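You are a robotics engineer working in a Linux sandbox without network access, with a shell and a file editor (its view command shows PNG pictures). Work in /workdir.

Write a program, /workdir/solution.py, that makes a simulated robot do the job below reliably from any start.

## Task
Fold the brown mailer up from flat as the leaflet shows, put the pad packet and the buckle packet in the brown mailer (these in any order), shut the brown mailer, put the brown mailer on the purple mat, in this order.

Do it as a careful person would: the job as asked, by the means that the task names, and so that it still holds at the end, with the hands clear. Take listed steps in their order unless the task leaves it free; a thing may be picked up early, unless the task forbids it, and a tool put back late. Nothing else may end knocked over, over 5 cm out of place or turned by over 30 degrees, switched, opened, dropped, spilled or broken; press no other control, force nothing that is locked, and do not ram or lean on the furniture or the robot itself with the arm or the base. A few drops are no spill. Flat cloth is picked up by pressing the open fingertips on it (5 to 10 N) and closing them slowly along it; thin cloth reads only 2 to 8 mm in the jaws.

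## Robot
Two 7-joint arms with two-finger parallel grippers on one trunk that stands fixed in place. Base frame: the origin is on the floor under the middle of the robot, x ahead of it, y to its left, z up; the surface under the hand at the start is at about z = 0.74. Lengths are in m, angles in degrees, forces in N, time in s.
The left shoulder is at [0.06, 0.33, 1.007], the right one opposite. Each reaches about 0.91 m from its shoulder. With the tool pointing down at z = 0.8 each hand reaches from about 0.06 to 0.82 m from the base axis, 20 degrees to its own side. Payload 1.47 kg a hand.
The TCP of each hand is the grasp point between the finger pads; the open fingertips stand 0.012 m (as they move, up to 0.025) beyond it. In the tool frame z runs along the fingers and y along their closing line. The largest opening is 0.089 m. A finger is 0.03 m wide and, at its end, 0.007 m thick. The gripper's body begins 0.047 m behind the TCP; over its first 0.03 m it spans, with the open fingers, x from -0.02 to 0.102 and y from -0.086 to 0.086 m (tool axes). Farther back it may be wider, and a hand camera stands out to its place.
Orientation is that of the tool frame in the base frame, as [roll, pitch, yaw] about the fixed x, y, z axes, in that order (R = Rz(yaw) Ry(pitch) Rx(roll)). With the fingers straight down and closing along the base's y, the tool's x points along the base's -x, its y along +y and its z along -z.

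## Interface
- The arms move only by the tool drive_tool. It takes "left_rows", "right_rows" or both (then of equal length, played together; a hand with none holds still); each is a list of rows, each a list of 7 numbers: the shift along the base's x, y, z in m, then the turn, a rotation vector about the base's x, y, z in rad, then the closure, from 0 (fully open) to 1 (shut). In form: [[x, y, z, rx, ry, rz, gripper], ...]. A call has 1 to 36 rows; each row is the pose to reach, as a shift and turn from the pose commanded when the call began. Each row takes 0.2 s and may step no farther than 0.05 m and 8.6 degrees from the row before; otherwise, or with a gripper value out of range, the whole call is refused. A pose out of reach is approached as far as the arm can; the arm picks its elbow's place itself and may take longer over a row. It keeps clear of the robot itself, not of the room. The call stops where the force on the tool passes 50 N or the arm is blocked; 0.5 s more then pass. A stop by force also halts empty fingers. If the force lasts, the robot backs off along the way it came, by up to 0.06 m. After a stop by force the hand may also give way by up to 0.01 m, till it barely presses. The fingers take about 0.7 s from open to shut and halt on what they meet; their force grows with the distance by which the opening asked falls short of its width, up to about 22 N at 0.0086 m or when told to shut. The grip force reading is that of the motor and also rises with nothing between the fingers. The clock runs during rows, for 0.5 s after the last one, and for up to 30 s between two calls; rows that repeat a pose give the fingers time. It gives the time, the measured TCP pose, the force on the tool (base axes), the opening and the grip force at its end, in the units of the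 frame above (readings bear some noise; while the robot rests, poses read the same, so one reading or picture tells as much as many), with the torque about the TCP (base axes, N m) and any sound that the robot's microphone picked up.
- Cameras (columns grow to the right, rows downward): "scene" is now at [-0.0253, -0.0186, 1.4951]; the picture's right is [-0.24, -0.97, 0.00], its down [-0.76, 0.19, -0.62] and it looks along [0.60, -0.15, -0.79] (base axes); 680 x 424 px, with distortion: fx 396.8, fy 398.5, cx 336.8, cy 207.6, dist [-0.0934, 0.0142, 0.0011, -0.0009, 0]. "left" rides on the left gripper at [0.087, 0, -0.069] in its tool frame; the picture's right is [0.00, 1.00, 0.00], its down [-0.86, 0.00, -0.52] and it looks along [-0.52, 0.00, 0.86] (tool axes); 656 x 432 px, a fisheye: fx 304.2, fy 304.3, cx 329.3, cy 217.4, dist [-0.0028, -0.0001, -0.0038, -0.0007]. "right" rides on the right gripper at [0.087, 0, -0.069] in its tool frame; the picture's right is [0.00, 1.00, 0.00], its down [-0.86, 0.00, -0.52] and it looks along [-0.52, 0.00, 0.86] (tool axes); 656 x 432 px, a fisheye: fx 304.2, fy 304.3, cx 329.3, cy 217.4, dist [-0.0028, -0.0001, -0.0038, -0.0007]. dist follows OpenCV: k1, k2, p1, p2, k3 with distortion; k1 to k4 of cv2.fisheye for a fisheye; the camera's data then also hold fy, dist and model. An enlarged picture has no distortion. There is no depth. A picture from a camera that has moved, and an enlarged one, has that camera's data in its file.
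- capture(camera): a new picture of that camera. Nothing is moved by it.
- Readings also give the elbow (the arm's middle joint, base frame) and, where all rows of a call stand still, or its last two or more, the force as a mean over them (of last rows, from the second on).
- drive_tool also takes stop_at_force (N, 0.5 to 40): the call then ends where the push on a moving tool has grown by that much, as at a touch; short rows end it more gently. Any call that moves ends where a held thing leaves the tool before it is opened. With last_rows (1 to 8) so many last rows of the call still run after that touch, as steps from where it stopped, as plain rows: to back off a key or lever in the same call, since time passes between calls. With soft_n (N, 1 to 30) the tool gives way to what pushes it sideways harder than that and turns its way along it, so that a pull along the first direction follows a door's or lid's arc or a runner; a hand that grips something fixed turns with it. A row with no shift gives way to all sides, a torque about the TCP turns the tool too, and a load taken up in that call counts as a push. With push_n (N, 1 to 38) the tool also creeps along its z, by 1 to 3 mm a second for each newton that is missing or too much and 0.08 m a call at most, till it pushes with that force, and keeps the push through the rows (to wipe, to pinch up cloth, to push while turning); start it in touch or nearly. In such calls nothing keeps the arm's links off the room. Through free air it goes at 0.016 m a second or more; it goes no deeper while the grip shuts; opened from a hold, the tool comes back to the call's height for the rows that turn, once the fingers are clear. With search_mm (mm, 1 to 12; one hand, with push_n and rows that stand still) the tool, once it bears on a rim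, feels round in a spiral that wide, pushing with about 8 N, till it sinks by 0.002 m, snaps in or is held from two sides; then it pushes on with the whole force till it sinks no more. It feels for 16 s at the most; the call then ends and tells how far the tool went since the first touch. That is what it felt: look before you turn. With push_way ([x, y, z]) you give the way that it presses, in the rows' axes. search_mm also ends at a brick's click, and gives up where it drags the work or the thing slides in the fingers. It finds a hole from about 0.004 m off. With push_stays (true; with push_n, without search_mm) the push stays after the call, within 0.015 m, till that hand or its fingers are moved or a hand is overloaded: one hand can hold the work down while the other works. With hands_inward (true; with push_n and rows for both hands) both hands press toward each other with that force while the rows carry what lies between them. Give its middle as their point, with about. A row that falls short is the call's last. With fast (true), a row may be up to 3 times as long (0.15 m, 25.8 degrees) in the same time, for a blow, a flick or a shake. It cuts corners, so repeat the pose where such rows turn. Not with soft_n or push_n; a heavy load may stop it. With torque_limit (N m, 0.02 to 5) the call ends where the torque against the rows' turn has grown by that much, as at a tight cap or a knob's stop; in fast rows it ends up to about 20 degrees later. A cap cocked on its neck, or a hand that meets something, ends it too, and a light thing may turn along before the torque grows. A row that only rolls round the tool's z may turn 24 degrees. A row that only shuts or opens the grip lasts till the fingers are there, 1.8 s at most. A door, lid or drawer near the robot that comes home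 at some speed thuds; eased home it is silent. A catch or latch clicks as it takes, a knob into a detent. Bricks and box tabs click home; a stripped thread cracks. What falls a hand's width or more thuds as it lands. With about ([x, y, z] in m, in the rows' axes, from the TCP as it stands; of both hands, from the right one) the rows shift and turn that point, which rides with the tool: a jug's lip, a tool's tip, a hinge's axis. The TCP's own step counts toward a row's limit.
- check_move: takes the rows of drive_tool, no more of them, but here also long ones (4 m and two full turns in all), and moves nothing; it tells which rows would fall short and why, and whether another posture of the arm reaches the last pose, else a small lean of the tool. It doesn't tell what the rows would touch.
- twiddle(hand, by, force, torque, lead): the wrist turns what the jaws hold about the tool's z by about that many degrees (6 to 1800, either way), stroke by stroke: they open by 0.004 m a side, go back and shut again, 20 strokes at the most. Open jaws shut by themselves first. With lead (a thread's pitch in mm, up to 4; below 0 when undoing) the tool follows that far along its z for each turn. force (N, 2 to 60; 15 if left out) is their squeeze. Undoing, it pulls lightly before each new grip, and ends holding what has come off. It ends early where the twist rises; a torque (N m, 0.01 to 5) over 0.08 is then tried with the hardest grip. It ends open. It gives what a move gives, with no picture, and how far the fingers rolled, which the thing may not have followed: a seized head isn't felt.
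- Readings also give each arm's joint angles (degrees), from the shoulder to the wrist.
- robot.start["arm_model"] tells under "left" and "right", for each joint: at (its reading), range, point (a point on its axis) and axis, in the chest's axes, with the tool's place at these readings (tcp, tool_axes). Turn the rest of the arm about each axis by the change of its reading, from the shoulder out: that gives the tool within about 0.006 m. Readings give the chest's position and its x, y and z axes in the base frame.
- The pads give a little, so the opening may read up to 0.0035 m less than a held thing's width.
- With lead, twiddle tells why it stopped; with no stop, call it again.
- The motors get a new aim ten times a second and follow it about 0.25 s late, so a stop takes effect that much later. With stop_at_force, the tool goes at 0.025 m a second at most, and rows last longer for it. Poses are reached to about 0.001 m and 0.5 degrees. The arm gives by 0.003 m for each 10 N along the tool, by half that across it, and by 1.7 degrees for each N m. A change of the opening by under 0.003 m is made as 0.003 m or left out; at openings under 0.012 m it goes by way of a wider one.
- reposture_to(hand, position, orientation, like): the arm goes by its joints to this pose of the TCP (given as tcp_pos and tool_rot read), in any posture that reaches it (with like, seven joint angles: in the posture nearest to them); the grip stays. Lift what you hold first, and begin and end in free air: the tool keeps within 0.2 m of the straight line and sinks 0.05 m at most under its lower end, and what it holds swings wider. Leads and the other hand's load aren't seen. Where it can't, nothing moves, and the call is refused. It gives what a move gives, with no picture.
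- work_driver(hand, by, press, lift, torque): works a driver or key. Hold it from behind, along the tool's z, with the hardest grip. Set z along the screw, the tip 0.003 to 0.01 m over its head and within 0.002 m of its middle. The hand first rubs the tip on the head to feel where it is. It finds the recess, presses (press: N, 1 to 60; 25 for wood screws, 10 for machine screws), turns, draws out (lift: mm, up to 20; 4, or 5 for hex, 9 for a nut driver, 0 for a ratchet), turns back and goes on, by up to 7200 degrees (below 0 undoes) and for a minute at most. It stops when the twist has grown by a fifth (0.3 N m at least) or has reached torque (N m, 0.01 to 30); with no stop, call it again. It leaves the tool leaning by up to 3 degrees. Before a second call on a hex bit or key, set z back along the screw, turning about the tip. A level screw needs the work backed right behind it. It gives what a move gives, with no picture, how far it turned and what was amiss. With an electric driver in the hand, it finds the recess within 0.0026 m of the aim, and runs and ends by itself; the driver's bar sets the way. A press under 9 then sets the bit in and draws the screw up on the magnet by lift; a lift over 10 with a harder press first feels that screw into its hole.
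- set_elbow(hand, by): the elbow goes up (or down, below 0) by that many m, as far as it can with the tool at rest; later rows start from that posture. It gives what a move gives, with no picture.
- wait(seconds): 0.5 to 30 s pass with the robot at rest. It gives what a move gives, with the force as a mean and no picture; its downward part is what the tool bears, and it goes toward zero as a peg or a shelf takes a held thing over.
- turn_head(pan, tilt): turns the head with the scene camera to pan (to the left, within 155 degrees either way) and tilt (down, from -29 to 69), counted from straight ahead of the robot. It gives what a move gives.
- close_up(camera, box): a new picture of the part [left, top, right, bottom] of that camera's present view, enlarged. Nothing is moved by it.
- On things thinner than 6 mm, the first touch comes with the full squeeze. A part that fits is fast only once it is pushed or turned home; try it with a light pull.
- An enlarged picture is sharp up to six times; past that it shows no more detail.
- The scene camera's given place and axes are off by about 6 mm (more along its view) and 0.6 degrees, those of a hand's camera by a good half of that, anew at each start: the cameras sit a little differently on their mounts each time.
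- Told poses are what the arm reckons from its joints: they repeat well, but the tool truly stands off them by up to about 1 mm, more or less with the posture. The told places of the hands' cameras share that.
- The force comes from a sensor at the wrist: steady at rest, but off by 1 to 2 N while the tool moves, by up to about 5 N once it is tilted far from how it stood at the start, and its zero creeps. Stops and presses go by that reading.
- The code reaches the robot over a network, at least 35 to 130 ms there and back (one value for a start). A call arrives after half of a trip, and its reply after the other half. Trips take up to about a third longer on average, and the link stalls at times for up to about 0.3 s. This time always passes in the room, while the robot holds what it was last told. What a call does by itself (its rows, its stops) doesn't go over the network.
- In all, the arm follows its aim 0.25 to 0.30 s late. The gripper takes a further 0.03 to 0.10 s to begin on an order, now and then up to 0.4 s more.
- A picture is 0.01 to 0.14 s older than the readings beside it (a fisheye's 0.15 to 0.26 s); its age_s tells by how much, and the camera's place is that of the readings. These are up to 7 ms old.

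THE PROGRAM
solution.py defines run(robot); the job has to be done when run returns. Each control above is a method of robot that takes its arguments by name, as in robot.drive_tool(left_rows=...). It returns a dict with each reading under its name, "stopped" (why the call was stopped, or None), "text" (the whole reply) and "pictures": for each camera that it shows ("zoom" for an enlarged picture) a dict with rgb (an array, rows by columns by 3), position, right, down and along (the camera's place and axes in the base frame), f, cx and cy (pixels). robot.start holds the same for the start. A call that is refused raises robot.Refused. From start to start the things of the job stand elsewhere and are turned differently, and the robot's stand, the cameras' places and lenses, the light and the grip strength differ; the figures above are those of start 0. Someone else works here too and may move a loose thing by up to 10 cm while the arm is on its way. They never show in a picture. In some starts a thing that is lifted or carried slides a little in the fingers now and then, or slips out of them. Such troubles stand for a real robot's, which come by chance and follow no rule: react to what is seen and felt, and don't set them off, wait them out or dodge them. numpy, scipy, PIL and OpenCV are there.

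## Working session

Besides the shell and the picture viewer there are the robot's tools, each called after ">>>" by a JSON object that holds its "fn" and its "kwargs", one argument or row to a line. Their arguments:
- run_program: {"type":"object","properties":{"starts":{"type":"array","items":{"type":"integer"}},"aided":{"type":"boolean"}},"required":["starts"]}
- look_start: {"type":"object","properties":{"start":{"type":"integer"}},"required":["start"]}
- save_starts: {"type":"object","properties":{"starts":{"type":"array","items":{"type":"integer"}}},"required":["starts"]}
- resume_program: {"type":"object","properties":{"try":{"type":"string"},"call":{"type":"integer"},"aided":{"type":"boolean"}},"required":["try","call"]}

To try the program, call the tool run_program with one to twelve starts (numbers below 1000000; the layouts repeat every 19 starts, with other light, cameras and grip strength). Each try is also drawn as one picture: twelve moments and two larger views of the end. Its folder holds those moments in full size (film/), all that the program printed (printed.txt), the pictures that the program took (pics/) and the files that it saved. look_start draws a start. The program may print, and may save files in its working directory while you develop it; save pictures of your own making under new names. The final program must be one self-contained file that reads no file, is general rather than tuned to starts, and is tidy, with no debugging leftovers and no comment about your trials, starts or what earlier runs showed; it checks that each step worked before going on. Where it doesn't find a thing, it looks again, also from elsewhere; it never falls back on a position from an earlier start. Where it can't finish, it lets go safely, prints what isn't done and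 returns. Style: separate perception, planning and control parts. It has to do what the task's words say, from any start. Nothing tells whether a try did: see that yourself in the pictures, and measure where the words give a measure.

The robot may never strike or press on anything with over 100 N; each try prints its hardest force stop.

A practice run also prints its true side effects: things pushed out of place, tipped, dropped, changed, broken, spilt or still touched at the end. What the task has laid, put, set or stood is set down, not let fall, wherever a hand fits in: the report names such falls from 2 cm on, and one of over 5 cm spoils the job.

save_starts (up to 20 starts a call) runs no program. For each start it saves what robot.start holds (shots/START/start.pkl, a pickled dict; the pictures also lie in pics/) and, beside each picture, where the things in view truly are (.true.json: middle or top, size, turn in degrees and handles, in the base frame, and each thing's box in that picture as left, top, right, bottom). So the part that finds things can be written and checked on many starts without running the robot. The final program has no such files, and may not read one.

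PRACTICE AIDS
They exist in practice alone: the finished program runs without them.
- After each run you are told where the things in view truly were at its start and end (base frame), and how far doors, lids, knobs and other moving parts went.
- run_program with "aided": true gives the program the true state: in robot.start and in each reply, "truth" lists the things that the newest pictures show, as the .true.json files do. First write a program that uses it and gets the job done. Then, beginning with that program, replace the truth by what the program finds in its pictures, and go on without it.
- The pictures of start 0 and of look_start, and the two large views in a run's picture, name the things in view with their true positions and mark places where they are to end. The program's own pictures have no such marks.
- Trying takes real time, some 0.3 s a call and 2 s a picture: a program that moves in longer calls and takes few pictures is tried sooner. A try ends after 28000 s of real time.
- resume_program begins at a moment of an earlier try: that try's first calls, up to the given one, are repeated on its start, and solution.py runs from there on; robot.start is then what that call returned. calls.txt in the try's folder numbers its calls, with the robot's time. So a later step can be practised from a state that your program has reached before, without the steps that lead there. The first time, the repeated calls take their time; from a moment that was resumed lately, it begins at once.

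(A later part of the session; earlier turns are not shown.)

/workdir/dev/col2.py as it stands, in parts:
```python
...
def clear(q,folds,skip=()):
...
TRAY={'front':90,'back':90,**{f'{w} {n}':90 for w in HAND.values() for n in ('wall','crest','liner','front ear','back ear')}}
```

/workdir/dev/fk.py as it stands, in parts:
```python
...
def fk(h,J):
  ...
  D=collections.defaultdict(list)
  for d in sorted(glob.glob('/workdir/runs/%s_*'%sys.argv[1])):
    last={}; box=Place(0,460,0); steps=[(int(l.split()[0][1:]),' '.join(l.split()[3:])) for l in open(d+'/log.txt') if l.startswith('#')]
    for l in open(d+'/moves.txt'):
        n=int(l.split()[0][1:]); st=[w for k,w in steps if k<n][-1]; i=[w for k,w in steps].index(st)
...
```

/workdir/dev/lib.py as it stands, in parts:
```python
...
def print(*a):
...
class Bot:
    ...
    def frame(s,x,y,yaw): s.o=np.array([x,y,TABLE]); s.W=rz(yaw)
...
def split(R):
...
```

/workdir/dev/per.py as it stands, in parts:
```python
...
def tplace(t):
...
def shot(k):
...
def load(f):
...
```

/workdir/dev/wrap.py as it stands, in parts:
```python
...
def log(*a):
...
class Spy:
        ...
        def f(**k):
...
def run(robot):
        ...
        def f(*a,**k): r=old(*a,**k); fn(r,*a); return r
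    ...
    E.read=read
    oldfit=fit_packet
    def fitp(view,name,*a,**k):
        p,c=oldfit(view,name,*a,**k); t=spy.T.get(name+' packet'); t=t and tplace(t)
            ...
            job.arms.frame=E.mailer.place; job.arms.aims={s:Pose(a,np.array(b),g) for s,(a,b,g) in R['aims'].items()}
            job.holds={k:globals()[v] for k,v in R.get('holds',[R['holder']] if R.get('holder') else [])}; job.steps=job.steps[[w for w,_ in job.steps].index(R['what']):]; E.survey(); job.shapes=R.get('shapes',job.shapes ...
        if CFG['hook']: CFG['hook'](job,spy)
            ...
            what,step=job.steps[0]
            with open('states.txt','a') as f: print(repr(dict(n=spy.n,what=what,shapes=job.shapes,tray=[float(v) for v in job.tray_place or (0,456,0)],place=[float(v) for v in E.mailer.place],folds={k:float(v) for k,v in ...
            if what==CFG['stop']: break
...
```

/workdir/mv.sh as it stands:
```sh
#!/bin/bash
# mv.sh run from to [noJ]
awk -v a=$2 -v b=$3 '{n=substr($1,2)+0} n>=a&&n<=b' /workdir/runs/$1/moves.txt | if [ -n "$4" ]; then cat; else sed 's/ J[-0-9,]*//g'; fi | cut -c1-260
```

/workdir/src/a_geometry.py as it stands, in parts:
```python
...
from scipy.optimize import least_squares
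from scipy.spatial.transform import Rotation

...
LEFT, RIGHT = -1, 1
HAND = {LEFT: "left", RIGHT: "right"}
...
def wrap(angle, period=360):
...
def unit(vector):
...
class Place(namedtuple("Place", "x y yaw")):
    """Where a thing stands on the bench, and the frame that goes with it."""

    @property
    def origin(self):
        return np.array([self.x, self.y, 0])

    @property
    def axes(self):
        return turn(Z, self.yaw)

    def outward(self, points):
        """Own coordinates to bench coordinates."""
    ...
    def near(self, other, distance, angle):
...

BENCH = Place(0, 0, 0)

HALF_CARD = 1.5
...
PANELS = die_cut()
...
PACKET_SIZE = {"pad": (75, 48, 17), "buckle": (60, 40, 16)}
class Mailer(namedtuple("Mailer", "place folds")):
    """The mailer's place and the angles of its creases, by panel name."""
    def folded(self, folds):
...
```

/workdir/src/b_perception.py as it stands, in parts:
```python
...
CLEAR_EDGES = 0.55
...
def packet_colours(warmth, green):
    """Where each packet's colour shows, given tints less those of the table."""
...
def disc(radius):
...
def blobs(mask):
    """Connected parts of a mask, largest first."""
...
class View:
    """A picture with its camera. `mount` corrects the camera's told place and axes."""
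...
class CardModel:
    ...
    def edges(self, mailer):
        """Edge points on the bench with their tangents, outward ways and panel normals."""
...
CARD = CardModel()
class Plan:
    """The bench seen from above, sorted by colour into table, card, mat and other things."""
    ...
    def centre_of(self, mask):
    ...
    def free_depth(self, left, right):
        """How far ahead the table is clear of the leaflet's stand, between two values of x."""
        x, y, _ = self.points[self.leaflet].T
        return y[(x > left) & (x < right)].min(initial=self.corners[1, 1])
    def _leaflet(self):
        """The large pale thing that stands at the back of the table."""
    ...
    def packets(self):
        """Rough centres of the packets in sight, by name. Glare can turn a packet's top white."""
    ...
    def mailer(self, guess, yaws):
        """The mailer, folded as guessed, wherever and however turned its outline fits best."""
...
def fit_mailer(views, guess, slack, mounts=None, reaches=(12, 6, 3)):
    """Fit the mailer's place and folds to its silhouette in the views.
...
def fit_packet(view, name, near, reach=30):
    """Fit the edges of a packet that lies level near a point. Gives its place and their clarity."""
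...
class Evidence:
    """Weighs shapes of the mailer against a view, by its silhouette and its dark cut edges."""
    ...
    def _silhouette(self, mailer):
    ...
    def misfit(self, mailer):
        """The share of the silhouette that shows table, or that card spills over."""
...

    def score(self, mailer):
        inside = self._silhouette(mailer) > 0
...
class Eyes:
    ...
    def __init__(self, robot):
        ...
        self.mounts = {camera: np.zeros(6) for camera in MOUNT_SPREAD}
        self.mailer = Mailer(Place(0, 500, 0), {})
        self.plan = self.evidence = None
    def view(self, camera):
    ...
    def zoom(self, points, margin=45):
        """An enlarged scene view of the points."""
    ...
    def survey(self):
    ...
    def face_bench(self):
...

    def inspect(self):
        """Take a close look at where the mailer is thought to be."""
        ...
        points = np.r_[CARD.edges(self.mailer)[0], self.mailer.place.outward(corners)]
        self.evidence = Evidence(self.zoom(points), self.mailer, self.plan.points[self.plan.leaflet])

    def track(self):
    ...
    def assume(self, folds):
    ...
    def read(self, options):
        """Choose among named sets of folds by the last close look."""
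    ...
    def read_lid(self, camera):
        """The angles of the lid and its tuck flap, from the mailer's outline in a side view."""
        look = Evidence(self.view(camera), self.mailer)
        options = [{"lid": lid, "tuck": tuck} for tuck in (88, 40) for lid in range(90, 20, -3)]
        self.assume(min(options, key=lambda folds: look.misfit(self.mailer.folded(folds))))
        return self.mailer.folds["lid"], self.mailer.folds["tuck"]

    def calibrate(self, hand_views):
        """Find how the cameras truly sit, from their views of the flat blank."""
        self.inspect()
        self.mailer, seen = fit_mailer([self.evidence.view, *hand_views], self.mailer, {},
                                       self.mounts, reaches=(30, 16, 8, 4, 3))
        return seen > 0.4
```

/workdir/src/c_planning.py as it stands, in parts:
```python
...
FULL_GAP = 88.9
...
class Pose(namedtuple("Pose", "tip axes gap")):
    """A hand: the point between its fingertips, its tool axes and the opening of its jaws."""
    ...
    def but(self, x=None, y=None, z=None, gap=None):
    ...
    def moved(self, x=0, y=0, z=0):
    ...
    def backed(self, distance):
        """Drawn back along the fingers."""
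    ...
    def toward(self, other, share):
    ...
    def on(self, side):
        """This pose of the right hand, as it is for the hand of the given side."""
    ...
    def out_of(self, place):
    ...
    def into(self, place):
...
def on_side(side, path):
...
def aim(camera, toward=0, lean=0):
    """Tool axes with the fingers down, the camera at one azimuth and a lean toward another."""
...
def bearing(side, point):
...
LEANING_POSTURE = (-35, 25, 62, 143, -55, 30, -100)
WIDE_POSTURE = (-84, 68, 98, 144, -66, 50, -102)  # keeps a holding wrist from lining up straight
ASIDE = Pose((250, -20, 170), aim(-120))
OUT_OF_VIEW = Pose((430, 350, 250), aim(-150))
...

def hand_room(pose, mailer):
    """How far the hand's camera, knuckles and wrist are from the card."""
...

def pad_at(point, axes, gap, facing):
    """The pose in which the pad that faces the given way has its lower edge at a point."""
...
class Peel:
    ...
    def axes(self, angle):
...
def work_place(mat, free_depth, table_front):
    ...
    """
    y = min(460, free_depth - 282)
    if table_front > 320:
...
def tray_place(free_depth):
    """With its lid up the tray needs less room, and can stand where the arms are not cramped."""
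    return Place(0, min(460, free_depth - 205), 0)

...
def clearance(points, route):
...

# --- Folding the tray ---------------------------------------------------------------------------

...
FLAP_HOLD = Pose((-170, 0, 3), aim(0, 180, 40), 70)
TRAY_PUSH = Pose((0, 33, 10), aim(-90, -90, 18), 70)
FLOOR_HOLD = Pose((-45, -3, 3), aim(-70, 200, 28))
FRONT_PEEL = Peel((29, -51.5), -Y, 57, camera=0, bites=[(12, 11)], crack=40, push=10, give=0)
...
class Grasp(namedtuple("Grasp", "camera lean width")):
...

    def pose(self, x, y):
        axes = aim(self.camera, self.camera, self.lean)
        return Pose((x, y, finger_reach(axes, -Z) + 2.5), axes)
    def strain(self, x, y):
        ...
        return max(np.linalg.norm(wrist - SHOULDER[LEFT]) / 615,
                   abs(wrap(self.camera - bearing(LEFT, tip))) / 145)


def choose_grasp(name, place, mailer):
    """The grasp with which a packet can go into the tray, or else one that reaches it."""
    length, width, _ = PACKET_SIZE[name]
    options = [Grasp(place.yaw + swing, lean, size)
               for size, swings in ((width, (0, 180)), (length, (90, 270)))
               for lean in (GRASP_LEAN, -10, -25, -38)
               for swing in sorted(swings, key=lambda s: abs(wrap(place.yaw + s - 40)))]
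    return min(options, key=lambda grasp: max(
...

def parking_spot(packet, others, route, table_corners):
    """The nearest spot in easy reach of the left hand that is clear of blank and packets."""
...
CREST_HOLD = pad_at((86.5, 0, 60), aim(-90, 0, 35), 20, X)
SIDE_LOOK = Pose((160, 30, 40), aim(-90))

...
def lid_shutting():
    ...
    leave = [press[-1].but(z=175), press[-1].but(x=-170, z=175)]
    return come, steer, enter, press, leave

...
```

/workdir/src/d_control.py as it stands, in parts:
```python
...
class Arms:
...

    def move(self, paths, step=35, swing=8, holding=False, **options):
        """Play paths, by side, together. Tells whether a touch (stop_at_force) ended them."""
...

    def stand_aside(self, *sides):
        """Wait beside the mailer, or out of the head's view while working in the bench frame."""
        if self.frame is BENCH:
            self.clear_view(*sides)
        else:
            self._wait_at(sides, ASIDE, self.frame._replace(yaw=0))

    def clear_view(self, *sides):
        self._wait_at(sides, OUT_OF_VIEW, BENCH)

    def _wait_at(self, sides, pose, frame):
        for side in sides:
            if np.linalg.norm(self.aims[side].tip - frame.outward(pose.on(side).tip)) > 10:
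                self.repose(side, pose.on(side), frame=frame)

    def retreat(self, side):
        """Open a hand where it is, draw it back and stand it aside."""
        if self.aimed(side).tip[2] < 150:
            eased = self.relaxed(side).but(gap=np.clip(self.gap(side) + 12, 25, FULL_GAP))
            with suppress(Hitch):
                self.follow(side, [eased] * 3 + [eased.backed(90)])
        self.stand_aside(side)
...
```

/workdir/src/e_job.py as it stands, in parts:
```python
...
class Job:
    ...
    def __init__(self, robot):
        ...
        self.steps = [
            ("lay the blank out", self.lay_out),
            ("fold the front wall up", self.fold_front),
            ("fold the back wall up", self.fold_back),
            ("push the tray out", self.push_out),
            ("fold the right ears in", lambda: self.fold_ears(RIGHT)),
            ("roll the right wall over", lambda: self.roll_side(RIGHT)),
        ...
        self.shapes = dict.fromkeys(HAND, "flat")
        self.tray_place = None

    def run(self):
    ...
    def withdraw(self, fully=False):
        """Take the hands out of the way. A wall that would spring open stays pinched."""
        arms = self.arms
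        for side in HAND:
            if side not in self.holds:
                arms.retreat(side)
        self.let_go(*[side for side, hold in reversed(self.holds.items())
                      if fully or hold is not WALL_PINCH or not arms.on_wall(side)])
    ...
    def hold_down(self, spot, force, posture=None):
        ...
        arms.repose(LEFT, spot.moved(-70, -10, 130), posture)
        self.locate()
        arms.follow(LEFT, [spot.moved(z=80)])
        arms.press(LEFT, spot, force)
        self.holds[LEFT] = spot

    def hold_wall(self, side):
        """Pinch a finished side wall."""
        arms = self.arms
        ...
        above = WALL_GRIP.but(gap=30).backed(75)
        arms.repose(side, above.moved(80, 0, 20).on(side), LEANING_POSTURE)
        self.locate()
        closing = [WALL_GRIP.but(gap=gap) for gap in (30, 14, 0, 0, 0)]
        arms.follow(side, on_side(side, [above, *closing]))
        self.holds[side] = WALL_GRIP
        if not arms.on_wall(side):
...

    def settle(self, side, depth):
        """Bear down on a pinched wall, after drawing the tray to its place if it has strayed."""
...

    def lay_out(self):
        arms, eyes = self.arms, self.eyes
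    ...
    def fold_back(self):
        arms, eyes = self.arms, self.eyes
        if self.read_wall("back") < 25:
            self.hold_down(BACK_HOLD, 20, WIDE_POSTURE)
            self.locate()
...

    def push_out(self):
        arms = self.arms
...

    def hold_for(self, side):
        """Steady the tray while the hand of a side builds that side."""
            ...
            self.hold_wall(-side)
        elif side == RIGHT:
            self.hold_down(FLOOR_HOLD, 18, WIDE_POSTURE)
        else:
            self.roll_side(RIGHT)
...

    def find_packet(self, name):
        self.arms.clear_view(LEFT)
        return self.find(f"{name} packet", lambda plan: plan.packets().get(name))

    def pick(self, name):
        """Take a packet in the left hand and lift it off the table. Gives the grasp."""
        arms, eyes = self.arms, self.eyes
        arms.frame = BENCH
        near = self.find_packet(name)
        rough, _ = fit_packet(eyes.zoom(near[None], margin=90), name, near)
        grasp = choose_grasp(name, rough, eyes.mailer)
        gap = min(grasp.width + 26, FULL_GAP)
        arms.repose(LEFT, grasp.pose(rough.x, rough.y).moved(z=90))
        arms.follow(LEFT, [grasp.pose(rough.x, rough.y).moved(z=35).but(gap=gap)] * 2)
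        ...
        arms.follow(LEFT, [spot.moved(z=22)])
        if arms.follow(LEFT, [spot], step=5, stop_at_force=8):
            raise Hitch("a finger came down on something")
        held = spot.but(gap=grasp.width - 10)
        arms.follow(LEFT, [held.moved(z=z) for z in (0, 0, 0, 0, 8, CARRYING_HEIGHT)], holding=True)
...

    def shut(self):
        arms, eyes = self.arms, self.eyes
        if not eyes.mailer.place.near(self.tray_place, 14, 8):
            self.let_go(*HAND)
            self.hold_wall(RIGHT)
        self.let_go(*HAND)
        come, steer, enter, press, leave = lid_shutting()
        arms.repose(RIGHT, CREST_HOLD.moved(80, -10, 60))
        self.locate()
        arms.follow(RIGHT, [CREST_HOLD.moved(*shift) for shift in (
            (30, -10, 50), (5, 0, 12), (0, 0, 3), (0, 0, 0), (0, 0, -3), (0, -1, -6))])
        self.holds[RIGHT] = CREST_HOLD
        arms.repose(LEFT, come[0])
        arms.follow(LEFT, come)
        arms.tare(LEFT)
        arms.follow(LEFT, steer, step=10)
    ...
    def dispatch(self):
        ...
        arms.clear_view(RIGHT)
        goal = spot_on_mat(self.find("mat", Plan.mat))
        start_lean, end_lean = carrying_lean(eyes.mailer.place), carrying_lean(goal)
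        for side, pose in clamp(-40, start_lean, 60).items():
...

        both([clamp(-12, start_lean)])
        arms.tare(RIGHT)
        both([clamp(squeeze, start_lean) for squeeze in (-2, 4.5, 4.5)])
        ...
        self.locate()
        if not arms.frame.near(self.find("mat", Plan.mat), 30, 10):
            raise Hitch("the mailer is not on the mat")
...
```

```bash
cd /workdir && cat > dev/rp.py <<'EOF'
import sys; A=sys.argv[1]; sys.argv=['x']
exec(open('/workdir/dev/fk.py').read())
D=collections.defaultdict(list)
for d in sorted(glob.glob('/workdir/runs/%s_*'%A)):
    last={}; steps=[(int(l.split()[0][1:]),' '.join(l.split()[3:])) for l in open(d+'/log.txt') if l.startswith('#')]
    for l in open(d+'/moves.txt'):
        n=int(l.split()[0][1:]); st=[w for k,w in steps if k<n][-1]
        for h,j in re.findall(r' ([lr]) [-\d.,]+ g\S+ F\S+ J([-\d,]+)',l):
            j=np.array([float(v) for v in j.split(',')]); H='left' if h=='l' else 'right'
            if 'repose' in l and h in last:
                a,m,b=(fk(H,last[h]+s*(j-last[h])).tip for s in (0,.5,1)); u=unit(b-a+1e-6); e=m-(a+b)/2; e=np.linalg.norm(e-u*np.clip(e@u,-np.linalg.norm(b-a)/2,np.linalg.norm(b-a)/2))
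                D[(st.replace('the ','')[:14],l.split()[1][7:],h)].append((round(e),d[-2:],n,last[h].astype(int).tolist(),j.astype(int).tolist()))
            last[h]=j
for k,v in D.items():
    if max(v)[0]>45: print(*k,'%d/%d'%(sum(x[0]>45 for x in v),len(v)),str(max(v)).replace(' ',''))
EOF
python3 dev/rp.py 068
```

```text
lay blank out pick l 9/11 (137,'49',10,[-31,-34,10,142,6,72,-145],[-86,33,106,147,-57,55,-70])
lay blank out _wait_at l 13/14 (101,'56',33,[-58,42,84,121,-50,62,-94],[-31,-34,9,140,6,75,-145])
lay blank out drag l 4/11 (65,'45',6,[-31,-34,10,141,6,72,-145],[-18,35,50,103,-31,57,-100])
lay blank out drag r 11/11 (153,'42',81,[-32,-35,10,140,6,74,-145],[-70,51,105,143,-55,68,-74])
lay blank out _wait_at r 10/10 (163,'42',76,[-78,52,114,148,-51,70,-75],[-32,-35,10,140,6,74,-145])
fold front wal fold_front r 7/7 (124,'49',48,[-90,54,117,139,-48,79,-98],[-4,-24,45,154,20,40,116])
fold front wal _wait_at r 7/7 (137,'56',117,[-11,-18,45,147,13,40,116],[-89,55,116,139,-49,79,-96])
fold back wall fold_back r 6/10 (49,'45',84,[-82,53,109,132,-50,78,-98],[-18,36,44,95,-22,64,142])
fold back wall _wait_at r 4/10 (58,'45',129,[-54,18,68,118,-3,50,107],[-84,53,111,132,-50,79,-98])
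put buckle pac _wait_at l 12/14 (201,'45',276,[-85,58,105,149,-67,52,-112],[-31,-34,9,140,6,74,-144])
put buckle pac pick l 4/8 (204,'43',257,[-31,-34,9,140,6,74,-144],[37,82,68,41,-83,46,24])
put pad packet pick l 5/9 (167,'49',264,[-30,-34,9,140,5,74,-145],[-79,45,89,147,-15,27,-70])
put pad packet _wait_at l 9/10 (157,'49',260,[-84,53,112,133,-49,78,-98],[-30,-34,9,140,5,74,-145])
fold tuck flap hold_wall l 6/6 (55,'38',285,[-31,-34,9,140,6,74,-144],[9,-17,18,158,-12,18,-145])
fold tuck flap fold_tuck r 6/6 (111,'56',328,[-82,60,112,133,-54,84,-95],[-115,-14,100,124,69,90,49])
fold tuck flap _wait_at r 6/6 (220,'56',333,[-134,-36,114,141,101,118,-50],[-82,60,112,133,-53,84,-95])
fold right win fold_wing r 6/6 (131,'56',336,[-82,60,112,133,-53,84,-95],[-140,-44,118,115,77,116,-152])
fold right win _wait_at r 6/6 (198,'56',340,[-114,-22,100,146,91,89,-145],[-82,60,112,132,-54,84,-95])
fold left wing _wait_at l 12/13 (192,'44',295,[-118,-25,104,143,90,92,-145],[-82,60,112,132,-54,84,-95])
fold left wing hold_wall r 6/7 (163,'56',345,[-82,60,112,132,-54,84,-95],[10,-22,19,161,-10,21,-141])
fold left wing fold_wing l 6/6 (138,'45',346,[-84,54,107,128,-51,80,-104],[-140,-44,118,114,77,116,-151])
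shut lid _wait_at r 5/28 (152,'50',280,[11,-25,20,162,-6,22,-144],[-83,53,111,132,-49,78,-98])
shut lid shut l 11/11 (76,'44',303,[-82,60,112,132,-54,84,-95],[-10,29,34,85,-2,104,-67])
shut lid _wait_at l 11/11 (180,'38',331,[49,-1,-27,122,3,68,-73],[-82,52,110,131,-50,78,-98])
put buckle pac _wait_at r 1/1 (157,'43',253,[-82,56,111,132,-51,81,-97],[-30,-34,9,140,5,74,-144])
put mailer on  _wait_at r 5/8 (155,'50',299,[-83,53,111,132,-49,78,-98],[-31,-34,10,140,6,74,-145])
put mailer on  dispatch r 4/4 (126,'44',339,[-31,-34,9,140,5,75,-144],[-71,32,89,139,-22,36,-56])
put mailer on  _wait_at l 4/4 (185,'49',354,[-8,74,75,91,-101,32,-54],[-30,-35,9,140,5,74,-144])
fold left wing _wait_at r 1/2 (175,'45',336,[18,-38,14,157,-4,41,-147],[-84,53,111,132,-49,79,-98])
```

```bash
cd /workdir && python3 - <<'EOF'
s=open('/workdir/dev/rp.py').read()
s=s.replace("                D[(st","                P=np.array([(lambda q:q.tip-24*q.axes[:,2])(fk(H,last[h]+s*(j-last[h]))) for s in np.linspace(0,1,9)]); e=min(P[0,2],P[-1,2])-P[:,2].min()+999*(e>190)\n                D[(st")
s=s.replace("str(max(v))","str(max(v)[:3]+(max(v)[3][:3],max(v)[4][:3]))")
open('/workdir/dev/rp.py','w').write(s)
EOF
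python3 dev/rp.py 068; ./mv.sh 068_start45 342 344 J | cut -c1-130
```

```text
lay blank out pick l 1/11 (54,'49',10,[-31,-34,10],[-86,33,106])
lay blank out _wait_at l 6/14 (58,'56',94,[-12,24,37],[-84,57,113])
lay blank out drag r 3/11 (76,'42',81,[-32,-35,10],[-70,51,105])
lay blank out _wait_at r 9/10 (91,'42',76,[-78,52,114],[-32,-35,10])
fold front wal fold_front r 7/7 (81,'49',48,[-90,54,117],[-4,-24,45])
fold front wal _wait_at r 7/7 (90,'56',117,[-11,-18,45],[-89,55,116])
put buckle pac _wait_at l 12/14 (1123,'45',276,[-85,58,105],[-31,-34,9])
put buckle pac pick l 1/8 (999,'43',257,[-31,-34,9],[37,82,68])
put pad packet pick l 1/9 (93,'49',264,[-30,-34,9],[-79,45,89])
put pad packet _wait_at l 8/10 (116,'49',260,[-84,53,112],[-30,-34,9])
fold tuck flap _wait_at r 6/6 (999,'56',333,[-134,-36,114],[-82,60,112])
fold right win _wait_at r 1/6 (999,'56',340,[-114,-22,100],[-82,60,112])
fold left wing _wait_at l 7/13 (999,'44',295,[-118,-25,104],[-82,60,112])
fold left wing hold_wall r 6/7 (123,'56',345,[-82,60,112],[10,-22,19])
shut lid _wait_at r 5/28 (122,'50',280,[11,-25,20],[-83,53,111])
shut lid shut l 11/11 (69,'44',303,[-82,60,112],[-10,29,34])
shut lid _wait_at l 11/11 (156,'38',331,[49,-1,-27],[-82,52,110])
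put buckle pac _wait_at r 1/1 (114,'43',253,[-82,56,111],[-30,-34,9])
put mailer on  _wait_at r 4/8 (116,'49',344,[-84,53,112],[-31,-34,9])
put mailer on  dispatch r 4/4 (57,'44',339,[-31,-34,9],[-71,32,89])
fold left wing _wait_at r 1/2 (142,'45',336,[18,-38,14],[-84,53,111])
#342 hold_wall<fold_wing r 84.3,-18.1,26.2 g9.5 F-0.5,0.1,-0.5 J-35,48,74,131,-90,49,-92 |  box -41.0,488.3,9.8 pad -61.0,490.0,10
#343 settle<hold_wall r 84.7,-17.8,26.1 g9.5 F0.1,0.2,-0.1 J-43,42,79,140,-89,49,-80 |  box -3.0,459.6,0.5 pad -23.0,465.0,94.0 z1
#344 settle<hold_wall r 84.3,-17.6,26.1 g9.5 F2.9,-1.8,9.4 J-42,42,79,140,-89,49,-80 | 
```

```bash
cd /workdir && ./ed <<'EOF'
between('P','    def packets(self):','    def mailer(self, guess, yaws):','''    def packets(self):
        """Rough centres of the packets in sight, by name. Glare can wash a packet's colour out."""
        colours = packet_colours(self.warmth, self.green)
        ground = cv2.medianBlur(np.uint8(np.clip(self.light, 0, 255)), 61)
        bright = ~self.card & (self.light > 1.2 * ground)
        marks = self.table & (colours["pad"] | colours["buckle"] | bright)
        mat = ndimage.binary_fill_holes(self.purple)
        marks &= ~ndimage.binary_dilation(self.leaflet | mat, disc(4))
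        patches = [blob for blob in blobs(ndimage.binary_closing(marks, disc(5)))
                   if 700 < blob.sum() * self.CELL ** 2 < 13000 and self._lies_free(blob)]
        seeds = {}
        for name, colour in colours.items():
            counts = [(patch & colour).sum() for patch in patches]
            if max(counts, default=0) > 12:
                index = np.argmax(counts)
                seeds[name] = index, self.centre_of(patches[index] & colour)
        taken = [index for index, _ in seeds.values()]
        spare = [index for index in range(len(patches)) if index not in taken]
        for name, index in zip([name for name in colours if name not in seeds], spare):
            seeds[name] = index, self.centre_of(patches[index])
        apart = [np.linalg.norm(self.points - seed, axis=-1) for _, seed in seeds.values()]
        return {name: self.centre_of(patches[index] & (distance <= np.min(apart, 0)))
                for (name, (index, _)), distance in zip(seeds.items(), apart)}

    def _lies_free(self, blob):
        """Whether a patch is compact and has bare table round much of it, unlike part of an arm."""
        grown = ndimage.binary_dilation(blob, disc(4))
        rim = ndimage.binary_dilation(grown, disc(2)) & ~grown
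        return (self.bare[rim].mean() > 0.4 and self.table[rim].mean() > 0.75
                and ndimage.binary_erosion(ndimage.binary_fill_holes(blob), disc(4)).any())

''')
sub('P','''        purple = self.table & (self.green < -0.18) & (abs(self.warmth - 0.33) < 0.25)
        for blob in blobs(ndimage.binary_opening(ndimage.binary_closing(purple, disc(4))))[:2]:''','''        for blob in blobs(self.purple)[:2]:''')
sub('P','''        self.leaflet = self._leaflet()
''','''        purple = self.table & (self.green < -0.18) & (abs(self.warmth - 0.33) < 0.25)
        self.purple = ndimage.binary_opening(ndimage.binary_closing(purple, disc(4)))
        self.leaflet = self._leaflet()
''')
EOF
cat > dev/e7.py <<'EOF'
exec(open('/workdir/dev/per.py').read())
from multiprocessing import Pool
def one(f):
    if f.startswith('shots'):
        s,T=shot(f.split('/')[1]); v=View(s['pictures']['scene'],'scene',np.zeros(6)); A=T
    else:
        v,m,t,d=load(f); T=d['T']; A=d['all']
    if not T: return []
    pk=Plan(v).packets(); out=[]
    for n in ('pad','buckle'):
        if n+' packet' not in A: continue
        t=tplace(A[n+' packet']); inbox='brown mailer' in A and t.near(tplace(A['brown mailer']),80,999)
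        e=np.linalg.norm(pk[n]-t.origin) if n in pk else None
        out.append((f[5:-4],n,'box' if inbox else 'vis' if n+' packet' in T else 'hid',e and round(e)))
    return out
fs=sorted(glob.glob('runs/%s*/*_scene.pkl'%(sys.argv[1] if len(sys.argv)>1 else '06[4-9]')))
R=sum(Pool(2).map(one,fs),[])
ok=[r[3] for r in R if r[2]=='vis' and r[3] is not None and r[3]<45]; print(len(R),len(ok),np.percentile(ok,(50,90,100)))
for r in R:
    if (r[2]=='vis' and r[3] is None) or (r[3] or 0)>=45: print(*r,end=' | ')
EOF
time python3 dev/e7.py
```

```text
482 357 [11. 27. 43.]
065_start0/031_scene buckle vis None | 065_start0/039_scene pad vis 169 | 065_start0/046_scene pad vis 136 | 065_start0/046_scene buckle vis None | 065_start13/038_scene pad vis 246 | 065_start13/038_scene buckle vis 162 | 065_start14/025_scene pad vis 47 | 065_start14/025_scene buckle vis 190 | 065_start15/053_scene pad vis 59 | 065_start15/053_scene buckle vis None | 065_start15/304_scene buckle box 212 | 065_start3/019_scene buckle vis None | 065_start3/023_scene pad vis 108 | 065_start3/023_scene buckle vis 49 | 065_start7/008_scene pad vis None | 065_start7/014_scene pad vis 729 | 065_start7/182_scene buckle vis None | 065_start8/037_scene buckle vis 539 | 065_start9/008_scene buckle vis None | 065_start9/015_scene buckle vis 589 | 066_start13/001_scene pad box 140 | 067_start0/031_scene buckle vis None | 067_start0/039_scene pad vis 167 | 067_start0/046_scene pad vis 137 | 067_start0/046_scene buckle vis None | 067_start0/302_scene buckle box 279 | 067_start12/016_scene pad vis 188 | 067_start12/302_scene buckle box 544 | 067_start12/325_scene buckle box 512 | 067_start13/039_scene pad vis 248 | 067_start13/039_scene buckle vis 158 | 067_start16/245_scene buckle box 280 | 067_start2/019_scene buckle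 vis None | 067_start3/019_scene buckle vis None | 067_start3/024_scene pad vis 99 | 067_start3/266_scene buckle box 274 | 067_start7/008_scene pad vis None | 067_start7/014_scene pad vis 730 | 067_start7/258_scene buckle box 176 | 067_start8/037_scene buckle vis 539 | 068_start38/038_scene buckle vis 749 | 068_start38/047_scene pad vis 190 | 068_start38/055_scene pad vis 148 | 068_start38/055_scene buckle vis None | 068_start38/270_scene buckle box 284 | 068_start42/090_scene buckle vis 614 | 068_start42/094_scene buckle vis 615 | 068_start42/098_scene buckle vis 614 | 068_start45/008_scene pad vis None | 068_start45/014_scene pad vis 205 | 068_start45/337_scene pad box 478 | 068_start45/374_scene pad box 519 | 068_start49/027_scene pad vis 187 | 068_start49/247_scene buckle box 274 | 068_start49/262_scene buckle box 274 | 068_start49/274_scene buckle box 274 | 068_start49/345_scene pad box 117 | 068_start50/016_scene pad vis 146 | 068_start56/019_scene pad vis None | 068_start56/026_scene buckle vis 256 | 068_start56/076_scene pad vis 155 | 068_start56/076_scene buckle vis 77 | 068_start56/080_scene pad vis 156 | 068_start56/080_scene buckle vis 77 | 068_start56/084_scene pad vis 155 | 068_start56/084_scene buckle vis 77 | 
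real	0m30.435s
user	0m56.834s
sys	0m3.136s
```

```bash
cd /workdir && sed -i "s|^R=sum|import os\nfs=[f for f in fs if f.endswith('005_scene.pkl') or '#%d packet'%(int(f[-13:-10])+1) in open(os.path.dirname(f)+'/log.txt').read()]\nR=sum|" dev/e7.py && python3 dev/e7.py "0[56]?"
```

```text
320 288 [ 8. 20. 41.]
060_start7/253_scene buckle box 176 | 065_start15/304_scene buckle box 212 | 067_start0/302_scene buckle box 279 | 067_start12/302_scene buckle box 544 | 067_start12/325_scene buckle box 512 | 067_start16/245_scene buckle box 280 | 067_start3/266_scene buckle box 274 | 067_start7/258_scene buckle box 176 | 068_start38/270_scene buckle box 284 | 068_start49/247_scene buckle box 274 | 068_start49/262_scene buckle box 274 | 068_start49/274_scene buckle box 274 | 
```

```bash
cd /workdir && ./ed <<'EOF'
# perception
sub('P','''    def inspect(self):''','''    def find_packet(self, plan, name):
        """A packet's place, or None."""
        near = plan.packets().get(name)
        if near is None:
            return None
        place, clarity = fit_packet(self.zoom(near[None], margin=90), name, near)
        return place if clarity > CLEAR_EDGES - 0.1 else None

    def inspect(self):''')
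sub('P','''        self.evidence = Evidence(self.zoom(points), self.mailer, self.plan.points[self.plan.leaflet])
''','''        self.evidence = Evidence(self.zoom(points), self.mailer, self.plan.leaflet_points)
''')
sub('P','''        self.leaflet = self._leaflet()
''','''        self.leaflet = self._leaflet()
        self.leaflet_points = self.points[self.leaflet]
''')
sub('P','''self.points[self.leaflet].T''','''self.leaflet_points.T''')
sub('P','''    def score(self, mailer):''','''    def overlap(self, mailer):
        """The card in the silhouette less all else in it, in pixels."""
        return (2 * self.card[self._silhouette(mailer) > 0].astype(int) - 1).sum()

    def score(self, mailer):''')
sub('P','''        self.assume(min(options, key=lambda folds: look.misfit(self.mailer.folded(folds))))''','''        self.assume(max(options, key=lambda folds: look.overlap(self.mailer.folded(folds))))''')
sub('P','''        self.inspect()
        self.mailer, seen = fit_mailer([self.evidence.view, *hand_views], self.mailer, {},
                                       self.mounts, reaches=(30, 16, 8, 4, 3))
        return seen > 0.4
''','''        self.inspect()
        mounts = dict(self.mounts)
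        fitted, seen = fit_mailer([self.evidence.view, *hand_views], self.mailer, {}, mounts,
                                  reaches=(30, 16, 8, 4, 3))
        if seen > 0.4:
            self.mailer, self.mounts = fitted, mounts
        return seen > 0.4
''')
# planning
sub('C','''ASIDE = Pose((250, -20, 170), aim(-120))''','''ASIDE = Pose((255, -20, 260), aim(-120))''')
between('C','def hand_room(pose, mailer):','def pad_at(','')
between('C','def choose_grasp(name, place, mailer):','def parking_spot(','''def choose_grasp(name, place, tall, low):
    """The grasp with which a packet can go into the tray, or else one that gets at it.

    `tall` are points that the hand must keep clear of, `low` points that the fingers must.
    """
    length, width, _ = PACKET_SIZE[name]
    options = [Grasp(place.yaw + swing, lean, size)
               for size, swings in ((width, (0, 180)), (length, (90, 270)))
               for lean in (GRASP_LEAN, -10, -25, -38)
               for swing in sorted(swings, key=lambda s: abs(wrap(place.yaw + s - 40)))]
    return min(options, key=lambda grasp: max(
        grasp.strain(place.x, place.y), grasp.crowding(place.x, place.y, tall, low), 1))


def footprint(name, place):
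    """Points all over a packet's base."""
    length, width, _ = PACKET_SIZE[name]
    shares = np.linspace(-0.5, 0.5, 9)
    return place.outward([(a * length, b * width, 0) for a in shares for b in shares])


''')
sub('C','''                   abs(wrap(self.camera - bearing(LEFT, tip))) / 145)
''','''                   abs(wrap(self.camera - bearing(LEFT, tip))) / 145)

    def crowding(self, x, y, tall, low):
        """Below 1 where there is room for the camera, knuckles and wrist, and for the fingers."""
        tip, axes, _ = self.pose(x, y)
        hand = [(95, 0, -108), (0, 70, -75), (0, -70, -75), (-45, 0, -125)]
        fingers = [(a, b * (self.opening / 2 + 4), 0) for a in (-10, 0, 10) for b in (-1, 1)]
        return max(needed / (cdist(tip + parts @ axes.T, points).min() + 0.1)
                   for needed, parts, points in ((45, hand, tall), (11, fingers, low)))
''')
sub('C','''    def pose(self, x, y):
        axes = aim(self.camera, self.camera, self.lean)''','''    @property
    def opening(self):
        return min(self.width + 26, FULL_GAP)

    def pose(self, x, y):
        axes = aim(self.camera, self.camera, self.lean)''')
sub('G','''from scipy.spatial.transform''','''from scipy.spatial.distance import cdist
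from scipy.spatial.transform''')
sub('C','''TRAY_PUSH = Pose((0, 33, 10), aim(-90, -90, 18), 70)
''','''FRONT_PINCH = Pose((25, -51.5, 28), aim(180))
''')
# control
between('D','    def stand_aside(self, *sides):','    def retreat(self, side):','''    def stand_aside(self, *sides):
        """Wait beside the mailer, or out of the head's view if it is not before the robot."""
        if self.frame.near(USUAL_PLACE, 130, 45):
            self._wait_at(sides, ASIDE, self.frame._replace(yaw=0))
        else:
            self.clear_view(*sides)

    def clear_view(self, *sides):
        self._wait_at(sides, OUT_OF_VIEW, BENCH)

    def _wait_at(self, sides, pose, frame):
        """A change of posture swings the hand about, so the hand first rises along a line."""
        for side in sides:
            here, there = self.aims[side], pose.on(side).out_of(frame)
            if np.linalg.norm(there.tip - here.tip) > 10:
                if here.tip[2] < 230:
                    with suppress(Hitch):
                        self.follow(side, [here.but(*there.tip).into(self.frame)], step=45)
                self.repose(side, there, WIDE_POSTURE, BENCH)

''')
sub('G','''BENCH = Place(0, 0, 0)
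''','''BENCH, USUAL_PLACE = Place(0, 0, 0), Place(0, 460, 0)
''')
sub('P','Mailer(Place(0, 500, 0), {})','Mailer(USUAL_PLACE, {})')
sub('C','y = min(460, free_depth - 282)','y = min(USUAL_PLACE.y, free_depth - 282)')
sub('C','min(460, free_depth - 205)','min(USUAL_PLACE.y, free_depth - 205)')
# job
sub('J','''            ("lay the blank out", self.lay_out),
''','''            ("look the bench over", self.look_over),
            ("lay the blank out", self.lay_out),
            ("measure the blank", lambda: self.calibrate(self.work_place)),
''')
sub('J','''            ("push the tray out", self.push_out),
''','')
sub('J','''        self.tray_place = None
''','''        self.mat = self.work_place = self.tray_place = self.pivot = None
''')
sub('J','''.on(side), LEANING_POSTURE)
        self.locate()
        closing = [WALL_GRIP.but(gap=gap) for gap in (30, 14, 0, 0, 0)]
        arms.follow(side, on_side(side, [above, *closing]))
''','''.on(side), WIDE_POSTURE)
        self.locate()
        arms.follow(side, on_side(side, [above, above.backed(-25)]))
        arms.probe({side: [WALL_GRIP.but(gap=30).on(side)]})
        arms.follow(side, on_side(side, [WALL_GRIP.but(gap=gap) for gap in (14, 0, 0, 0)]))
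''')
sub('D','''    def move(self, paths, step=35''','''    def probe(self, paths):
        """Move where the fingers should meet nothing, and stop if they do."""
        if self.move(paths, step=5, stop_at_force=8):
            raise Hitch("a finger came down on something")

    def move(self, paths, step=35''')
sub('J','''        if arms.follow(LEFT, [spot], step=5, stop_at_force=8):
            raise Hitch("a finger came down on something")
''','''        arms.probe({LEFT: [spot]})
''')
between('J','    def lay_out(self):','    # --- Folding the tray','''    def look_over(self):
        self.arms.clear_view(*HAND)
        self.eyes.face_bench()
        self.choose_places()
        self.calibrate(self.work_place)
        self.arms.clear_view(*HAND)
        self.choose_places()

    def choose_places(self):
        self.mat = self.find("mat", Plan.mat)
        depth, front = self.eyes.plan.free_depth(-200, 160), self.eyes.plan.corners[0, 1]
        self.work_place, self.tray_place = work_place(self.mat, depth, front), tray_place(depth)
        self.pivot = turning_point(self.work_place, depth, front)

    def calibrate(self, place):
        """Show the blank to all the cameras, from over a place."""
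        arms, eyes = self.arms, self.eyes
        self.find("blank", eyes.find_mailer)
        arms.frame, views = place, []
        first, last = CALIBRATION_POSES
        for side in HAND:
            arms.repose(side, first.on(side), WIDE_POSTURE)
        for path in ([first], [Pose((first.tip + last.tip) / 2, aim(155)), last]):
            arms.move({side: on_side(side, path + path[-1:] * 2) for side in HAND},
                      swing=16, fast=True)
            views += [eyes.view(camera) for camera in HAND.values()]
        arms.stand_aside(*HAND)
        if not eyes.calibrate(views):
            raise Hitch("the cameras do not agree on the blank")

    def lay_out(self):
        """Slide the blank to the work place, after taking any packet out of its way."""
        arms, eyes = self.arms, self.eyes
        for tolerance in (12, 20, 20, 20, 25, 30):
            arms.clear_view(*HAND)
            start = self.find("blank", eyes.find_mailer)
            self.route = drag_route(start, self.pivot, self.work_place)
            for name, centre in eyes.plan.packets().items():
                if clearance(centre, self.route) < 45:
                    self.attempt(lambda: self.park(name, self.pick(name)))
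            if start.near(self.work_place, tolerance, 4):
                return
            arms.frame, paths = BENCH, drag_stroke(start, self.pivot, self.work_place)
            for side, path in paths.items():
                arms.repose(side, path[0].moved(z=70))
            arms.move({side: path[:1] * 2 for side, path in paths.items()})
            if self.find("blank", eyes.find_mailer).near(start, 10, 4):
                arms.move(paths, step=3)
        raise Hitch("the blank does not slide")

    def tow(self, place):
        """Draw the mailer to a place by its front wall, unless it is there."""
        arms = self.arms
        self.let_go(*HAND)
        self.locate()
        if arms.frame.near(place, 18, 6):
            return
        over = FRONT_PINCH.but(z=75, gap=50)
        come = [over.moved(90, -15, 45), over.moved(y=-6)]
        arms.follow(RIGHT, come)
        arms.probe({RIGHT: [FRONT_PINCH.but(gap=50).moved(y=-4)]})
        arms.follow(RIGHT, [FRONT_PINCH.but(gap=gap) for gap in (25, 10, 0, 0, 0)])
        self.shift_to(place)
        arms.follow(RIGHT, [FRONT_PINCH], step=6, swing=2)
        arms.follow(RIGHT, [FRONT_PINCH.but(gap=gap) for gap in (10, 30, 50)] + come[::-1])
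        arms.stand_aside(RIGHT)
        self.locate()

''')
sub('J','''        arms = self.arms
        self.hold_down(FRONT_HOLD, 30)''','''        arms = self.arms
        if not self.eyes.mailer.place.near(self.work_place, 32, 6):
            self.lay_out()
        arms.frame = self.eyes.mailer.place
        self.hold_down(FRONT_HOLD, 30)''')
sub('J','''        if self.read_wall("back") < 25:
''','''        angle = self.read_wall("back")
        if not eyes.mailer.place.near(self.work_place, 35, 8):
            self.tow(self.work_place)
        if angle < 25:
''')
between('J','    def push_out(self):','    def hold_for(self, side):','')
sub('J','''        elif side == RIGHT:
''','''        elif side == RIGHT:
            self.tow(self.tray_place._replace(x=self.work_place.x))
''')
between('J','    def find_packet(self, name):','    def pick(self, name):','')
sub('J','''        near = self.find_packet(name)
        rough, _ = fit_packet(eyes.zoom(near[None], margin=90), name, near)
        grasp = choose_grasp(name, rough, eyes.mailer)
        gap = min(grasp.width + 26, FULL_GAP)
''','''        arms.clear_view(LEFT)
        rough = self.find(f"{name} packet", lambda plan: eyes.find_packet(plan, name))
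        grasp = choose_grasp(name, rough, *self.obstacles(name, rough))
        gap = grasp.opening
''')
sub('J','''    def pick(self, name):''','''    def obstacles(self, name, place):
        """Points of the tall things and of the low things around a packet."""
        plan = self.eyes.plan
        low = [CARD.edges(self.eyes.mailer)[0]]
        tall = np.r_[low[0], plan.leaflet_points[::23] + 90 * Z]
        for other, centre in plan.packets().items():
            if other != name and np.linalg.norm(centre - place.origin) < 130:
                neighbour = self.eyes.find_packet(plan, other) or Place(*centre[:2], place.yaw)
                low.append(footprint(other, neighbour))
        return tall, np.concatenate(low)

    def pick(self, name):''')
between('J','    def shut(self):','        come, steer, enter, press, leave','''    def shut(self):
        arms = self.arms
        if self.fold("lid") < 84:
            self.lower_lid()
        self.locate()
        arms.follow(RIGHT, [SIDE_LOOK.moved(40, 0, 60)] + [SIDE_LOOK] * 3)
        lid = self.eyes.read_lid("right")
        arms.stand_aside(RIGHT)
        if lid < 84:
            raise Hitch("the lid is not shut")

    def lower_lid(self):
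        arms, eyes = self.arms, self.eyes
        self.centre_tray(14)
''')
sub('J','''        self.locate()
        arms.follow(RIGHT, [SIDE_LOOK] * 3)
        lid, tuck = eyes.read_lid("right")
        arms.stand_aside(RIGHT)
        if jammed or min(lid, tuck) < 84:
            raise Hitch("the lid is not shut")
''','')
sub('J','''    def settle(self, side, depth):''','''    def centre_tray(self, tolerance):
        """Leave the finished tray at its place, with the hands off it."""
        if not self.eyes.mailer.place.near(self.tray_place, tolerance, 8):
            self.let_go(*HAND)
            self.hold_wall(RIGHT)
        self.let_go(*HAND)

    def settle(self, side, depth):''')
sub('J','''        arms = self.arms
        self.let_go(*HAND)
        if self.is_packed(name):''','''        arms = self.arms
        self.centre_tray(35)
        if self.is_packed(name):''')
sub('P','''        """The angles of the lid and its tuck flap, from the mailer's outline in a side view."""''','''        """The lid's angle, from the mailer's outline in a side view."""''')
sub('P','''        options = [{"lid": lid, "tuck": tuck} for tuck in (88, 40) for lid in range(90, 20, -3)]
''','''        options = [{"lid": lid, "tuck": tuck} for tuck, lowest in ((88, 90), (50, 81))
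                   for lid in range(lowest, 20, -3)]
''')
sub('P','''        return self.mailer.folds["lid"], self.mailer.folds["tuck"]''','''        return self.mailer.folds["lid"]''')
sub('C','SIDE_LOOK = Pose((160, 30, 40), aim(-90))','SIDE_LOOK = Pose((160, 30, 35), aim(-90, 0, 35))')
sub('J','''        goal = spot_on_mat(self.find("mat", Plan.mat))
''','''        self.mat = eyes.survey().mat() or self.mat
        goal = spot_on_mat(self.mat)
''')
sub('J','''        if not arms.frame.near(self.find("mat", Plan.mat), 30, 10):''','''        if not arms.frame.near(eyes.survey().mat() or self.mat, 30, 10):''')
sub('J','''        both([clamp(-12, start_lean)])
''','''        arms.probe({side: [pose] for side, pose in clamp(-12, start_lean).items()})
''')
sub('P','''Mailer(USUAL_PLACE, {})''','''Mailer(USUAL_PLACE, dict.fromkeys(list(PANELS)[1:], 0))''')
sub('W',"job.tray_place=Place(*R.get('tray',(0,456,0)))","job.tray_place=Place(*R.get('tray',(0,456,0))); job.work_place=Place(*R.get('work',R['place'])); job.mat=E.plan.mat()")
sub('W',"tray=[float(v)","work=[float(v) for v in job.work_place or (0,456,0)],tray=[float(v)")
sub('W',"    oldfit=fit_packet\n","    oldfm=fit_mailer\n    def fitm(v,*a,**k):\n        r=oldfm(v,*a,**k)\n        if len(v)>1: log('  #%d seen %.2f'%(spy.n,r[1]))\n        return r\n    globals()['fit_mailer']=fitm\n    oldfit=fit_packet\n")
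EOF
./mk "truth=False,tries=3"; python3 - <<'EOF'
exec(open('/workdir/dev/col2.py').read())
F={'front':80,'back':88,'left front ear':-25,'right front ear':-25}
for q in (FRONT_PINCH.but(gap=50),FRONT_PINCH,FRONT_PINCH.but(z=75,gap=50).moved(y=-6),FRONT_PINCH.but(z=75,gap=50).moved(90,-15,45)): print(clear(q,F,('front',)))
a=ASIDE; b=FRONT_PINCH.but(z=75,gap=50).moved(90,-15,45); print([clear(a.toward(b,s),F)[0] for s in (.3,.6,.8)])
print(clear(SIDE_LOOK,{**TRAY,'lid':40,'tuck':72,'left wing':90,'right wing':90}))
EOF
```

```text
(13.7, 'front', 'link-1')
(0.9, 'front', 'link-1')
(28.1, 'tuck', 'link1')
(52.8, 'tuck', 'link1')
[105.3, 80.1, 66.6]
(47.4, 'right wall', 'fing1')
```

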